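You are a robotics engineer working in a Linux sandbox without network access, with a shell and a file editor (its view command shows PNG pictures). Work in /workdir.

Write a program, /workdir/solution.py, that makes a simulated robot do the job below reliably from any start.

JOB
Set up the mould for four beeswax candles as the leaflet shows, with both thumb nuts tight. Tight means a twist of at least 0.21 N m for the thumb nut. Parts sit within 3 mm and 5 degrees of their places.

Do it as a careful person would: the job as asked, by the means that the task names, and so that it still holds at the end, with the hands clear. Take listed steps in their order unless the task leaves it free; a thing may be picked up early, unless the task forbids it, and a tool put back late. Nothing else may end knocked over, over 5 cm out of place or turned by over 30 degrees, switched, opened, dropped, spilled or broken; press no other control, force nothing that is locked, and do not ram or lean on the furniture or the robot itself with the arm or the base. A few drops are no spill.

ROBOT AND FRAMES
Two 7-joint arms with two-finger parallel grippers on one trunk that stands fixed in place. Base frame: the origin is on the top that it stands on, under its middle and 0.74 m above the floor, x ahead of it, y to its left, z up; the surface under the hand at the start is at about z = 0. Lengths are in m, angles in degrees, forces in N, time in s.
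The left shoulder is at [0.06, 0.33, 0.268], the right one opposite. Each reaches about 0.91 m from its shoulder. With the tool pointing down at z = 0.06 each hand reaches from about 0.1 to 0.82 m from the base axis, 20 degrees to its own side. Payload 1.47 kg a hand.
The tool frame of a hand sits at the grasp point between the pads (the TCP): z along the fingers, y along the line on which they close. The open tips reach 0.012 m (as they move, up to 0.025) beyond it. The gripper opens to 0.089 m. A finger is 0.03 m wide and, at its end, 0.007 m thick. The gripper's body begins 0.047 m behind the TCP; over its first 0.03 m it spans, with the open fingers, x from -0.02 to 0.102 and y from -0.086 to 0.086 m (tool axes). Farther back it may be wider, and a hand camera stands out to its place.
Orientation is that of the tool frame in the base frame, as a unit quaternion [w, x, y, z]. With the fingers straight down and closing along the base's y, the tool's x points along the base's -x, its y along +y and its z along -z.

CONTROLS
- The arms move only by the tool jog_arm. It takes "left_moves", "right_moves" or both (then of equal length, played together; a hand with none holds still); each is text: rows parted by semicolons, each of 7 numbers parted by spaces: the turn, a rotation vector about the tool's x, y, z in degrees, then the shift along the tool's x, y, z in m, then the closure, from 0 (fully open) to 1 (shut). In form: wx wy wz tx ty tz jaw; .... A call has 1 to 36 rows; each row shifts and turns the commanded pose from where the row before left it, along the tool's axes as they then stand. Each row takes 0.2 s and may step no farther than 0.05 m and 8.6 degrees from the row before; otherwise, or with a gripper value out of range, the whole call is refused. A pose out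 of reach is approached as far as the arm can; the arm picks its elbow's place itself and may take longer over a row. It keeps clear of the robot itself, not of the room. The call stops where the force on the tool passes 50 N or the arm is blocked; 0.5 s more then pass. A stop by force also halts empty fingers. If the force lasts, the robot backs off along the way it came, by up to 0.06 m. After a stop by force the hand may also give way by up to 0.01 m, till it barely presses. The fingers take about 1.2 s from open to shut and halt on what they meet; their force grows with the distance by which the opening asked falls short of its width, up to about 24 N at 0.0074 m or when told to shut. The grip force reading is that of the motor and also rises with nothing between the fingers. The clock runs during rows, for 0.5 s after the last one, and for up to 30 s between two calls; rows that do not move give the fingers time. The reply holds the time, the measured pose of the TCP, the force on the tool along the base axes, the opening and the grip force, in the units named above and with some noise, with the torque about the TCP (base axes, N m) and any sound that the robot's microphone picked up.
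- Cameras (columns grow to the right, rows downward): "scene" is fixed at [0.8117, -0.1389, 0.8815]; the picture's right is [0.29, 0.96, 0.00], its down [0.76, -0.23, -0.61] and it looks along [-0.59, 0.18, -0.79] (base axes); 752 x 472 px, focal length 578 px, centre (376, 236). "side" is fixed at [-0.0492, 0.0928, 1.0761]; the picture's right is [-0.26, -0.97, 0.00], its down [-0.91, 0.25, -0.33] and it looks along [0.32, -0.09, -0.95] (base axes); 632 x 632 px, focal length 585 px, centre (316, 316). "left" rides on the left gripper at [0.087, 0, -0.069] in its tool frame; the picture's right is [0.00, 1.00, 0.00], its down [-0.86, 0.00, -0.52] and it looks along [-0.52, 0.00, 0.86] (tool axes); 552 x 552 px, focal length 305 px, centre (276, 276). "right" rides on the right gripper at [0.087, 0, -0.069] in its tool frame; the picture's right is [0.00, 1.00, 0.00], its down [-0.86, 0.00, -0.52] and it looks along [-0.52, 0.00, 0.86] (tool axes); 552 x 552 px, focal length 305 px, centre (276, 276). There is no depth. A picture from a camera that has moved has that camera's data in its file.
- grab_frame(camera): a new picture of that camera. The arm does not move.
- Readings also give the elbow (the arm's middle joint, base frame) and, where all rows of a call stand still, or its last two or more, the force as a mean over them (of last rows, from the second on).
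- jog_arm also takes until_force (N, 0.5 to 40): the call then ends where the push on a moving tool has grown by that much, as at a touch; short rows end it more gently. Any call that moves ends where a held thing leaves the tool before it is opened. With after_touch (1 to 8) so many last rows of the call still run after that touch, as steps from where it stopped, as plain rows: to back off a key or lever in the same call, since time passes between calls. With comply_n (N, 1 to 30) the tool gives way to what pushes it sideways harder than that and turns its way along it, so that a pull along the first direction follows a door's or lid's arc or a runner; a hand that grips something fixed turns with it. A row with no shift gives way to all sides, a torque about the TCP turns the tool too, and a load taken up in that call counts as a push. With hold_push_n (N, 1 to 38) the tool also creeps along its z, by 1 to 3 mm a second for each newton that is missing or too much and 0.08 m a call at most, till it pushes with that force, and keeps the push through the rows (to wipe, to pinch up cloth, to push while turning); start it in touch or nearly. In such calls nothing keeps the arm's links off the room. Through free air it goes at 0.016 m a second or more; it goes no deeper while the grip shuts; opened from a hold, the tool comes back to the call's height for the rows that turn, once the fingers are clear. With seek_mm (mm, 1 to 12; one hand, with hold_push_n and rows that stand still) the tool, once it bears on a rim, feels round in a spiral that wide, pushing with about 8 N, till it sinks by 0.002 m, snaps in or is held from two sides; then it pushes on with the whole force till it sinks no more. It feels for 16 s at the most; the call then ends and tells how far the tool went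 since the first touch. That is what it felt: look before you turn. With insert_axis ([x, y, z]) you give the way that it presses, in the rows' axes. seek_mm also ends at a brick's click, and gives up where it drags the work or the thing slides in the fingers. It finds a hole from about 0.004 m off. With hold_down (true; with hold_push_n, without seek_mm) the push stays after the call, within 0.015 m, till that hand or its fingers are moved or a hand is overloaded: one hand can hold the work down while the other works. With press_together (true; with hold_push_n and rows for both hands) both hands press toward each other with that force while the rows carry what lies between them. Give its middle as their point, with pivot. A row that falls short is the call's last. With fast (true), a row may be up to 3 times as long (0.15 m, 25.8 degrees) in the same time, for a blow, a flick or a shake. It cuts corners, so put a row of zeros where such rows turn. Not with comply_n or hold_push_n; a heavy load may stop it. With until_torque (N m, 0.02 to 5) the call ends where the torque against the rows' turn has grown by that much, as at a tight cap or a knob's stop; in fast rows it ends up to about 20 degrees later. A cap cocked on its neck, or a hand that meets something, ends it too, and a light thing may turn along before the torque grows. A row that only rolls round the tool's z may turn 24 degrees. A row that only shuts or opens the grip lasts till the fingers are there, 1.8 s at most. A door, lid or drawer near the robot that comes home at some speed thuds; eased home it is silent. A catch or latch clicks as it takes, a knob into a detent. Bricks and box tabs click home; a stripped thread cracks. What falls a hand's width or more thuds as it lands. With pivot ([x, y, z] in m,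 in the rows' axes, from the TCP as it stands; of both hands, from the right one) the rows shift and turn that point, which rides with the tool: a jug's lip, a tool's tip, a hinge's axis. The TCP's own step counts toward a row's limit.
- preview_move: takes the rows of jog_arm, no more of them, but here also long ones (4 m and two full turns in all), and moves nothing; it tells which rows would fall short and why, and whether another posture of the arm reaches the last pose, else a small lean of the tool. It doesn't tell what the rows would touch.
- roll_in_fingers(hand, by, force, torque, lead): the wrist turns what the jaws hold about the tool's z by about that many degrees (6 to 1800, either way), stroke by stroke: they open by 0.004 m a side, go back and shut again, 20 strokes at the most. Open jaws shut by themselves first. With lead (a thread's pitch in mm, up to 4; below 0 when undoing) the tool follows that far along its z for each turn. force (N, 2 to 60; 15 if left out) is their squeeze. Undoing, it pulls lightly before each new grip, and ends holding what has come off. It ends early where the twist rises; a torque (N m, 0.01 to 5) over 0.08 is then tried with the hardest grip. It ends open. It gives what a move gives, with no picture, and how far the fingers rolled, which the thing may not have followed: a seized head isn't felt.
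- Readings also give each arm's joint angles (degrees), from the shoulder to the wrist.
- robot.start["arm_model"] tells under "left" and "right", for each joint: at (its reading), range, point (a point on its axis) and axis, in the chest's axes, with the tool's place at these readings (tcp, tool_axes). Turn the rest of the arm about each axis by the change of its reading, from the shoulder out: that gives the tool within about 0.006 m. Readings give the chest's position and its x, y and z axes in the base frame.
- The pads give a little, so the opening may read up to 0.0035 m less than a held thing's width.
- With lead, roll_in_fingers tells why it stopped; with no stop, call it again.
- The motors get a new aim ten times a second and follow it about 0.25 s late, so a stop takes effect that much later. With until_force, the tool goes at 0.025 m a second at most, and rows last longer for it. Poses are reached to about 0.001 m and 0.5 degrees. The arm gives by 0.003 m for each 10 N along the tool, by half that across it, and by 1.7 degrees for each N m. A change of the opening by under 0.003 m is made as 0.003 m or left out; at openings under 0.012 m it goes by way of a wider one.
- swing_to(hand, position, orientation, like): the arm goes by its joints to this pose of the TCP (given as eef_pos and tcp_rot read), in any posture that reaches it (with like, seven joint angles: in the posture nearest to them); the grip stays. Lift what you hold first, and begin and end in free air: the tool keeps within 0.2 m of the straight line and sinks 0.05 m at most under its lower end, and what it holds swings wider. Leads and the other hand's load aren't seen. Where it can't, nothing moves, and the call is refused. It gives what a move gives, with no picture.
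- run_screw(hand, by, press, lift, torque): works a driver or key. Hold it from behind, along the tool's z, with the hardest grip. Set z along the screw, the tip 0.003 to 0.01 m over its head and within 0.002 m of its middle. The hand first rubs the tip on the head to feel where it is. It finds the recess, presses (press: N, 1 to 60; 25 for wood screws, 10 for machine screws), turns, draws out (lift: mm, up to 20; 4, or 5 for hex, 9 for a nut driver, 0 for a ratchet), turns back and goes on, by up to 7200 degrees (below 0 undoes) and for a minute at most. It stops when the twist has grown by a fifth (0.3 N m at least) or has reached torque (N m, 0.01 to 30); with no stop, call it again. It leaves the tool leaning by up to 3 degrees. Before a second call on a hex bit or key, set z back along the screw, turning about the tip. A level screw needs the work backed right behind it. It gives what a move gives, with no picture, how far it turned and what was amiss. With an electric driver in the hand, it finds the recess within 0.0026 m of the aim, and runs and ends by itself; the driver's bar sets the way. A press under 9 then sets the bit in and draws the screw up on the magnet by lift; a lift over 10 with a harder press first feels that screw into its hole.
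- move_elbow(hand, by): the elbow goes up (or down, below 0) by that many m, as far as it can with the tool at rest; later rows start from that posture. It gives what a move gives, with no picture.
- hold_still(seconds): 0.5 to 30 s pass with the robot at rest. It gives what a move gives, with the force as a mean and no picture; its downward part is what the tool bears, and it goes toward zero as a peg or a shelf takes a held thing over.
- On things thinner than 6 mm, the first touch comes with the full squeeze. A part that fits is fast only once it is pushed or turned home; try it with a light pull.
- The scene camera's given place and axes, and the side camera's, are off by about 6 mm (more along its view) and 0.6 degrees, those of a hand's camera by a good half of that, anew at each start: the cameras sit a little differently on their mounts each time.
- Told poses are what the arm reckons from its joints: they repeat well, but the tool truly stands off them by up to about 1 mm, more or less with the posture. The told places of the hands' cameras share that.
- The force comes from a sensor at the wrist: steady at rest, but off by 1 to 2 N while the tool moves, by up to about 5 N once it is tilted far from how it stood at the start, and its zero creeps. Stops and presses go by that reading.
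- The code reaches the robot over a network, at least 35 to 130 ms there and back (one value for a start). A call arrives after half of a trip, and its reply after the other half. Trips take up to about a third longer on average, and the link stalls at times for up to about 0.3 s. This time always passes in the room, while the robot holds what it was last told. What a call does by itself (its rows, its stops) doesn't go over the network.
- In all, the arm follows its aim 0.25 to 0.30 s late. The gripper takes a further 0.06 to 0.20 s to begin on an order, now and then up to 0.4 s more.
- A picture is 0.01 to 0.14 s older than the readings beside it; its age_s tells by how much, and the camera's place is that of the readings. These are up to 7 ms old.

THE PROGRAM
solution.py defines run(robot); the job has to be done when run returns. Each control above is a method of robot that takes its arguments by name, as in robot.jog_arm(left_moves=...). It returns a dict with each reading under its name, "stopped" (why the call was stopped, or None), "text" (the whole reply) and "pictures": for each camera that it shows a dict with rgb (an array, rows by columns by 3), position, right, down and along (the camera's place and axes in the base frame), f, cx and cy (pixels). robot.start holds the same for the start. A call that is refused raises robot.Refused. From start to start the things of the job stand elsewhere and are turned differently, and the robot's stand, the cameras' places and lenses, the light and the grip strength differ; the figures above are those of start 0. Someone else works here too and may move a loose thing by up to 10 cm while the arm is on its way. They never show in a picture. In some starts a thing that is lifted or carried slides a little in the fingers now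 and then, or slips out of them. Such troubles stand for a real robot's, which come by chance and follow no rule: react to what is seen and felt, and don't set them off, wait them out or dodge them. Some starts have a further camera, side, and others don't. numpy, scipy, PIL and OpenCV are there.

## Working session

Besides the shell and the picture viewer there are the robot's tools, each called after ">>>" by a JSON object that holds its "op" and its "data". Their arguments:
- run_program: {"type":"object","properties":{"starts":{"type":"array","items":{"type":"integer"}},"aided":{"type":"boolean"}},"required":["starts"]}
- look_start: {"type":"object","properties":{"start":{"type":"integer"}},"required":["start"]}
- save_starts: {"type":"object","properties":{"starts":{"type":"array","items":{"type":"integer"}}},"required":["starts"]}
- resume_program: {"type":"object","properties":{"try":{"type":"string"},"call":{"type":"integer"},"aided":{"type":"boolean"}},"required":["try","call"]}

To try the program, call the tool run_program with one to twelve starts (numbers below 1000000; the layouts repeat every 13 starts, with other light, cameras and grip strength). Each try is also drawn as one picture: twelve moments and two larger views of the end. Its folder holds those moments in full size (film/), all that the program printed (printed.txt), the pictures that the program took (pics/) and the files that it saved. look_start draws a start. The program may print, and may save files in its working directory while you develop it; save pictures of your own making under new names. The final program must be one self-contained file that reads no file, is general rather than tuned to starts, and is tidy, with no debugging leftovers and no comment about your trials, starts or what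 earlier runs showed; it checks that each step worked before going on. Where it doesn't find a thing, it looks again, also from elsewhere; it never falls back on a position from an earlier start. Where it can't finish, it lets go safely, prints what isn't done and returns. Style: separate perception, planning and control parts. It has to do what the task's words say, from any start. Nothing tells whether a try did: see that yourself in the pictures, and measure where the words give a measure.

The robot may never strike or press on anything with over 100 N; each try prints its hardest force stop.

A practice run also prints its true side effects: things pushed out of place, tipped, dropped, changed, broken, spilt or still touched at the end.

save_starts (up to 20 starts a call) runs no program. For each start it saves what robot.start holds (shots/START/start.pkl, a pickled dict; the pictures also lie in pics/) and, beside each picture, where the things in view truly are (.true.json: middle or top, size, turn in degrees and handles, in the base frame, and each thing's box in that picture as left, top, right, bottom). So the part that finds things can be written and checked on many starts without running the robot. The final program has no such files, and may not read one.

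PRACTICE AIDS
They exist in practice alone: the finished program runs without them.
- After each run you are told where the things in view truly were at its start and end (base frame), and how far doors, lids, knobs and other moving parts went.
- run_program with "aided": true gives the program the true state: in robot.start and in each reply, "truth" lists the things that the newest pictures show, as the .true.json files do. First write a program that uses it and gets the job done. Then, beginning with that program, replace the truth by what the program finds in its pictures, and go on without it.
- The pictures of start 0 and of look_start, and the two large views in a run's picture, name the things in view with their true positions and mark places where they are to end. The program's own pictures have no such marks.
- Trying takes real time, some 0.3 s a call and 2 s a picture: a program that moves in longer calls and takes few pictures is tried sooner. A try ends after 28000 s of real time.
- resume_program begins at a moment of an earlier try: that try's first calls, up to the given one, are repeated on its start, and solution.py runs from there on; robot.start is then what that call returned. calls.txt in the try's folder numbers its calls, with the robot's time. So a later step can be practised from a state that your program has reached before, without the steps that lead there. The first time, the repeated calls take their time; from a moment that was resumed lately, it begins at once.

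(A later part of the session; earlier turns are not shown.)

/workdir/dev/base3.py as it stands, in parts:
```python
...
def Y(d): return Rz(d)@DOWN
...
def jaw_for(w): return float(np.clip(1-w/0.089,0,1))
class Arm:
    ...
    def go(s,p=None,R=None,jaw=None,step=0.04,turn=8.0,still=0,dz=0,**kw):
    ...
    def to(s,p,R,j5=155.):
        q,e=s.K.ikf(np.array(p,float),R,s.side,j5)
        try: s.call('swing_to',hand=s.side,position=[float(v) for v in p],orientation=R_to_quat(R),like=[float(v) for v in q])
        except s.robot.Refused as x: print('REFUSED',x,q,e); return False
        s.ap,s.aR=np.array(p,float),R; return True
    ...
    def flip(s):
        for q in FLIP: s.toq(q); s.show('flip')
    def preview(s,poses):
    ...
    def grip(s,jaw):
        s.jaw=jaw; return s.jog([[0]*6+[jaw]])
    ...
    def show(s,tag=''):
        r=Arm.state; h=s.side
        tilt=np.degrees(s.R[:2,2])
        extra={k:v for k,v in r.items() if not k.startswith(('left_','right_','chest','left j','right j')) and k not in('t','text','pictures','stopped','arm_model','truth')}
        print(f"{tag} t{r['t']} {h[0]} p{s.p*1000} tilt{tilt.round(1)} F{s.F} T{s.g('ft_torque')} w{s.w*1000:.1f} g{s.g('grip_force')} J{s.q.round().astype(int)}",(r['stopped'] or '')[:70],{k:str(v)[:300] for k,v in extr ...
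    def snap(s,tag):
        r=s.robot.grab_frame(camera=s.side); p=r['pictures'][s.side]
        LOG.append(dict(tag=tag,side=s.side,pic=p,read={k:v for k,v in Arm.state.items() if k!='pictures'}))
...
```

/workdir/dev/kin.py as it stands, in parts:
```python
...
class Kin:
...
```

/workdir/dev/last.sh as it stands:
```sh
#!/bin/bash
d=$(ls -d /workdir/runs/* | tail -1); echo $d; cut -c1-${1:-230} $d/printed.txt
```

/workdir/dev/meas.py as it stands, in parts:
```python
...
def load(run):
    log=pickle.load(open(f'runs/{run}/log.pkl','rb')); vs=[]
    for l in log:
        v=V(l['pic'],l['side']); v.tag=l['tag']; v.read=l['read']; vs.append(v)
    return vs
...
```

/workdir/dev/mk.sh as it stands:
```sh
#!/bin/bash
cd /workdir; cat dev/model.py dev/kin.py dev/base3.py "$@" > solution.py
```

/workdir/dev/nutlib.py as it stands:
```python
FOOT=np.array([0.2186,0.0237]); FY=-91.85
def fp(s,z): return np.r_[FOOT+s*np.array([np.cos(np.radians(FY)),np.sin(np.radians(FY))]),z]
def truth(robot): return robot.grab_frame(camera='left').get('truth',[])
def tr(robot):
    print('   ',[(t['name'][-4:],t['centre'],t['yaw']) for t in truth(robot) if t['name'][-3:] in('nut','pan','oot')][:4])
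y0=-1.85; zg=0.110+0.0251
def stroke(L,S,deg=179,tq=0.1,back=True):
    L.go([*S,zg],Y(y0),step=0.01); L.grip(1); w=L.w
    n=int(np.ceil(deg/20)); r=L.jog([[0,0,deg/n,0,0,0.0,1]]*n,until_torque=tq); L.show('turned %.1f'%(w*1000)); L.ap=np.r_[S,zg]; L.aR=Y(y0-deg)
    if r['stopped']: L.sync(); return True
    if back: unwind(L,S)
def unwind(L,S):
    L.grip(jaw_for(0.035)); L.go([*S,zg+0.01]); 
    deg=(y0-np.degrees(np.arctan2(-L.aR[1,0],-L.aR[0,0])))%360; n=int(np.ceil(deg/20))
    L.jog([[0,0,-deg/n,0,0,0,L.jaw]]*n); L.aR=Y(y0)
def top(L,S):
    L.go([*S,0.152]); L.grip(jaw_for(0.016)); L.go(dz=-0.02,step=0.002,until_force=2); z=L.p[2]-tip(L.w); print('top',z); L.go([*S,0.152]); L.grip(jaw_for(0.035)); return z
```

```bash
cd /workdir; tail -1 runs/020_start0/calls.txt; cat > dev/t18.py <<'E'
def main(robot):
    L=Arm(robot,'left'); R=Arm(robot,'right')
    L.go(dz=0.05); L.to(fp(0,0.22),Y(FY)); L.snap('nuts_done')
    P=[0.2715,0.3242]; PY=-81.65
    L.to([0.29,0.325,0.17],Y(PY)); L.grip(jaw_for(0.04)); L.snap('bar_pre');  L.show('pre')
    L.go([*P,0.075],still=2); L.snap('bar_pre'); L.show('pre')
    L.go([*P,0.0405],step=0.01); L.grip(1); L.show('grip'); L.snap('bar_grip')
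    L.go(dz=0.03); L.go([0.29,0.325,0.2],still=2); L.show('lift'); L.snap('bar_held')
    if not L.to(fp(0,0.2),Y(FY)): return
    L.go(fp(0,0.157),step=0.02,still=2); L.show('above'); L.snap('bar_above'); print(L.p-L.ap)
    L.go(fp(0,0.133),step=0.004,until_force=3); L.show('touch'); L.snap('bar_touch')
    L.grip(jaw_for(0.03)); L.go(dz=0.08,still=2); L.snap('bar_done'); L.to([0.3,0.36,0.3],Y(-90))
    for T,s in zip([(0.3648,-0.1772),(0.361,-0.227),(0.3565,-0.2755),(0.3533,-0.3264)],(-0.072,-0.024,0.024,0.072)):
        R.to([*T,0.22],Y(FY+180)); R.grip(jaw_for(0.035)); R.snap('pin_pre')
        R.go([*T,0.16],still=2); R.snap('pin_pre')
        R.go([*T,0.131],step=0.01); R.grip(1); R.show('grip'); R.snap('pin_grip')
        R.go(dz=0.06,step=0.02); R.go(dz=0.08,still=2); R.show('lift'); R.snap('pin_held')
        R.to(fp(s,0.27),Y(FY+180)); R.go(fp(s,0.2515),still=2); R.show('above'); R.snap('pin_above')
        r=R.go(fp(s,0.235),step=0.002,until_force=1.0); R.show('touch'); R.snap('pin_touch')
        if r['stopped']: return
        R.go(fp(s,0.145),step=0.005,until_force=2); R.show('down'); R.snap('pin_in')
        R.grip(jaw_for(0.03)); R.go(dz=0.08,still=2); R.snap('pin_done')
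E
dev/mk.sh dev/nutlib.py dev/t18.py
```

```text
568 717.9 s jog_arm
```

>>> {"op": "resume_program", "data": {"try": "020_start0", "call": 568}}

```text
start 0: the program ran to its end; ended at 841 s after 107 calls; force stops 0; side effects: none; picture: runs/021_start0/film.png
truly, at the start (base frame, m): mould foot middle [0.219, 0.024, 0.063], turned -92.0 degrees; mould tube middle [0.214, -0.189, 0.048], turned -94.0 degrees; wick pin middle [0.365, -0.177, 0.065], turned -94.0 degrees; mould tube middle [0.207, -0.289, 0.048], turned -94.0 degrees; wick pin middle [0.362, -0.226, 0.065], turned -94.0 degrees; mould tube middle [0.294, -0.195, 0.048], turned -94.0 degrees; wick pin middle [0.357, -0.276, 0.065], turned -94.0 degrees; mould tube middle [0.287, -0.295, 0.048], turned -94.0 degrees; wick pin middle [0.354, -0.326, 0.065], turned -94.0 degrees; pouring pan middle [0.343, 0.335, 0.025], turned -82.0 degrees; wick bar middle [0.272, 0.324, 0.021], turned -82.0 degrees; thumb nut middle [0.205, 0.365, 0.015], turned -82.0 degrees; thumb nut middle [0.22, 0.266, 0.015], turned -82.0 degrees; mould pan board middle [0.284, 0.326, 0.008], turned -82.0 degrees; mould leaflet middle [0.579, 0.02, 0.133], turned -83.0 degrees; mould tube board middle [0.275, -0.244, 0.027], turned -94.0 degrees
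truly, at the end (base frame, m): mould foot middle [0.219, 0.024, 0.063], turned -92.0 degrees; mould tube middle [0.221, 0.096, 0.056], turned -96.0 degrees; wick pin middle [0.221, 0.096, 0.085], turned -94.0 degrees; mould tube middle [0.216, -0.048, 0.056], turned 163.0 degrees; wick pin middle [0.219, 0.047, 0.085], turned -94.0 degrees; mould tube middle [0.22, 0.047, 0.056], turned -96.0 degrees; wick pin middle [0.218, -0.001, 0.085], turned -95.0 degrees; mould tube middle [0.218, -0.001, 0.056], turned -96.0 degrees; wick pin middle [0.216, -0.049, 0.085], turned -95.0 degrees; pouring pan middle [0.219, 0.023, 0.104], turned -92.0 degrees; wick bar middle [0.219, 0.024, 0.119], turned -92.0 degrees; thumb nut middle [0.223, 0.138, 0.107], turned -19.0 degrees; thumb nut middle [0.215, -0.09, 0.107], turned -117.0 degrees; mould pan board middle [0.284, 0.326, 0.008], turned -82.0 degrees; mould tube board middle [0.275, -0.244, 0.027], turned -94.0 degrees; checked napkin middle [0.277, 0.571, 0.025], its own corners [[0.246, 0.574, 0.001], [0.306, 0.498, 0.005], [0.352, 0.575, 0.039], [0.188, 0.604, 0.002]], 20% lying open
] F[ 0.2 -0.3 -0.3] T[0.03 0.03 0.  ] w14.8 g24.2 J[ 39  35  50  80 154 -77   2]  
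down t765.2 r p[221.1  95.8 149.9] tilt[0. 0.] F[ 0.5 -0.6  0.4] T[0.03 0.05 0.  ] w14.8 g23.7 J[ 39  38  48  90 150 -66   5] stopped in row 18 (right hand): the force on the tool changed by as mu 
grip t776.0 r p[ 361.2 -227.2  131. ] tilt[0.1 0.1] F[0.1 0.  0. ] T[-0.02  0.02  0.  ] w14.8 g24.2 J[-49  27  84 128 146 -54 -32]  
lift t778.8 r p[ 361. -227.  271.] tilt[0.1 0.1] F[ 0.2 -0.1 -0.2] T[0.   0.03 0.  ] w14.8 g24.2 J[-64  25 104 113 155 -75 -40]  
above t782.6 r p[219.1  47.7 251.3] tilt[-0.2  0.2] F[ 0.   0.1 -0.3] T[-0.03  0.01 -0.01] w14.8 g24.5 J[ 22  28  64  93 155 -75   2]  
touch t785.2 r p[219.   47.8 235.3] tilt[-0.2  0.2] F[ 0.2  0.1 -0.2] T[-0.03  0.02  0.  ] w14.8 g24.1 J[ 23  28  63  95 154 -73   2]  
down t789.7 r p[218.8  47.6 150.1] tilt[-0.2  0.1] F[ 0.3 -0.4  0.4] T[-0.02  0.02  0.  ] w14.8 g24.3 J[ 25  32  59 104 149 -62   7] stopped in row 18 (right hand): the force on the tool changed by as mu 
grip t800.9 r p[ 356.5 -275.2  130.5] tilt[-0.2  0. ] F[ 0.5  0.  -0.6] T[0.   0.07 0.  ] w14.8 g24.0 J[-63  26  89 132 146 -53 -40]  
lift t803.6 r p[ 356.3 -275.1  270.9] tilt[-0.2  0. ] F[ 0.1 -0.1 -0.2] T[ 0.    0.03 -0.01] w14.8 g23.5 J[-78  27 111 117 154 -75 -46]  
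above t807.3 r p[217.6  -0.4 250.9] tilt[-0.2  0.1] F[ 0.1  0.2 -0.5] T[-0.04  0.02  0.  ] w14.8 g23.8 J[  2  25  82 105 154 -73   3]  
touch t809.8 r p[217.9  -0.3 235.2] tilt[-0.2  0.1] F[ 0.2 -0.1 -0.4] T[-0.01  0.04  0.  ] w14.8 g24.0 J[  3  26  81 107 153 -71   4]  
down t814.3 r p[218.1  -0.5 149.8] tilt[-0.2  0.1] F[0.1 0.  0.1] T[-0.04  0.03 -0.01] w14.8 g24.0 J[  9  30  73 116 147 -59   9] stopped in row 18 (right hand): the force on the tool changed by as mu 
grip t825.2 r p[ 353.3 -326.7  130.5] tilt[-0.2  0.2] F[ 0.2  0.  -0.3] T[0.   0.03 0.  ] w14.8 g23.9 J[-76  26  92 133 147 -53 -51]  
lift t827.9 r p[ 352.8 -326.3  271.2] tilt[-0.2  0.2] F[ 0.4  0.  -0.5] T[-0.02  0.07  0.  ] w14.8 g23.7 J[-91  28 114 118 154 -75 -55]  
above t831.4 r p[216.  -48.3 251.2] tilt[0. 0.] F[ 0.4 -0.1 -0.4] T[0.01 0.07 0.  ] w14.8 g23.7 J[-19  26 101 115 154 -72   3]  
touch t833.9 r p[216.5 -48.  235.6] tilt[0. 0.] F[ 0.  -0.1 -0.7] T[0.   0.01 0.01] w14.8 g24.3 J[-18  26  99 117 153 -70   4]  
down t838.4 r p[216.3 -48.3 149.9] tilt[0. 0.] F[-0.2  0.2  0.3] T[-0.03  0.01  0.01] w14.8 g23.5 J[ -9  27  86 126 147 -57   8] stopped in row 18 (right hand): the force on the tool changed by as mu
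```

```bash
cd /workdir; dev/last.sh 150 | head -12; python3 - <<'E'
import pickle,cv2,numpy as np
log=pickle.load(open('runs/021_start0/log.pkl','rb')); print([l['tag'] for l in log])
ims=[cv2.resize(log[i]['pic']['rgb'][...,::-1],None,fx=0.6,fy=0.6,interpolation=cv2.INTER_AREA) for i in (0,1,4,5,7,8,9,11,12,14,15,len(log)-1)]
cv2.imwrite('v/a.png',np.vstack([np.hstack(ims[i:i+4]) for i in (0,4,8)]))
E
```

```text
/workdir/runs/021_start0
pre t725.1 l p[289.9 325.1 170.2] tilt[0. 0.] F[0.2 0.3 0. ] T[-0.06  0.02  0.  ] w40.4 g0.1 J[-104   30  124  143  151  -59  -42]  
pre t726.8 l p[271.4 324.2  74.4] tilt[0. 0.] F[ 0.   0.4 -0.1] T[-0.07 -0.02  0.  ] w40.4 g0.0 J[-95  19 109 152 150 -38 -42]  
grip t729.7 l p[272.  324.4  40.9] tilt[0. 0.] F[0.2 0.6 0.2] T[-0.11 -0.02  0.  ] w17.9 g24.2 J[-77  16  90 154 148 -30 -40]  
lift t732.4 l p[290.2 325.1 200.6] tilt[0. 0.] F[ 0.   0.4 -0.6] T[-0.07 -0.01  0.  ] w17.9 g24.1 J[-106   32  128  140  152  -64  -42]  
above t736.9 l p[218.5  23.3 157.2] tilt[0.  0.2] F[ 0.1  0.5 -0.1] T[-0.08  0.    0.  ] w17.9 g23.9 J[  2  25  77 119 151 -58   1]  
[-0.0001 -0.0004  0.0002]
touch t738.9 l p[218.8  23.9 138.6] tilt[0.  0.2] F[-0.1  1.   0.5] T[-0.21 -0.02  0.  ] w17.9 g23.7 J[  4  26  74 121 149 -56   3] stopped in row 6 (
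grip t751.7 r p[ 364.3 -177.4  130.7] tilt[-0.2  0. ] F[ 0.1 -0.3  0.1] T[0.05 0.02 0.  ] w15.2 g23.3 J[-34  28  76 123 146 -55 -26]  
lift t754.4 r p[ 365.1 -176.9  270.9] tilt[-0.2  0. ] F[0.2 0.  0.1] T[-0.02  0.04 -0.01] w14.8 g23.5 J[-47  23  93 108 156 -75 -35]  
above t758.2 r p[221.2  95.5 251. ] tilt[0. 0.] F[-0.1 -0.3 -0.2] T[ 0.03 -0.01 -0.01] w14.8 g23.8 J[ 39  34  51  78 154 -80   1]  
touch t760.7 r p[221.   95.7 235.3] tilt[0. 0.] F[ 0.2 -0.3 -0.3] T[0.03 0.03 0.  ] w14.8 g24.2 J[ 39  35  50  80 154 -77   2]  
['nuts_done', 'bar_pre', 'bar_pre', 'bar_grip', 'bar_held', 'bar_above', 'bar_touch', 'bar_done', 'pin_pre', 'pin_pre', 'pin_grip', 'pin_held', 'pin_above', 'pin_touch', 'pin_in', 'pin_done', 'pin_pre', 'pin_pre', 'pin_grip', 'pin_held', 'pin_above', 'pin_touch', 'pin_in', 'pin_done', 'pin_pre', 'pin_pre', 'pin_grip', 'pin_held', 'pin_above', 'pin_touch', 'pin_in', 'pin_done', 'pin_pre', 'pin_pre', 'pin_grip', 'pin_held', 'pin_above', 'pin_touch', 'pin_in', 'pin_done']
```

View /workdir/v/a.png

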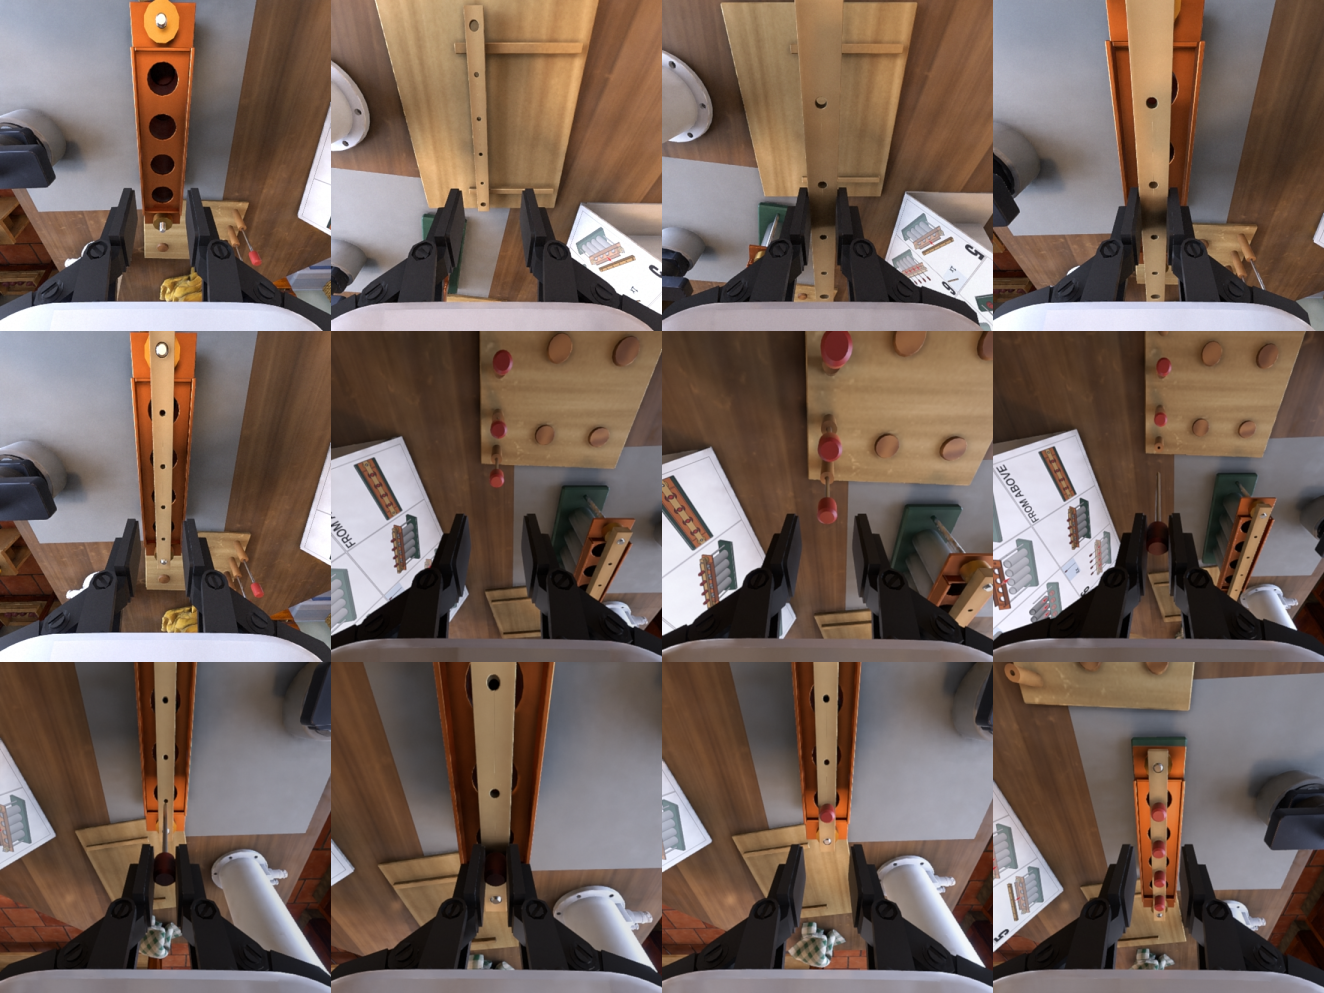

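```bash
cd /workdir; cat > dev/t19.py <<'E'
def main(robot):
    L=Arm(robot,'left'); R=Arm(robot,'right'); L.K=Kin(robot.start,'left'); R.K=Kin(robot.start,'right')
    print(robot.start['chest position'],L.q,R.q,L.p,R.p)
    R.flip(); L.flip()
    F=np.array([0.217,0.024])
    for A,m in ((R,-1),(L,1)):
        for yaw,z,a,b in ((-90,0.22,0.0,0.0),(-20,0.26,0.0,0.04),(50,0.19,0.02,-0.02),(-135,0.19,-0.03,0.0),(180,0.2,0.04,0.03)):
            RR=Y(yaw*m); p=np.r_[F,z]+RR[:,0]*a+RR[:,1]*b*m
            A.to(p,RR); A.snap('foot')
        A.show()
        if m==1:
            A.to([0.29,0.33,0.27],Y(180)); A.snap('board'); A.to([0.29,0.33,0.25],Y(-90)); A.snap('board')
        else:
            A.to([0.29,-0.24,0.3],Y(180)); A.snap('board'); A.to([0.29,-0.24,0.28],Y(90)); A.snap('board'); A.to([0.3,-0.4,0.3],Y(90))
E
sed -i "s/for q in FLIP: s.toq(q); s.show('flip')/for q in FLIP: s.toq(q)/" dev/base3.py; dev/mk.sh dev/t19.py
```

```text
(no output)
```

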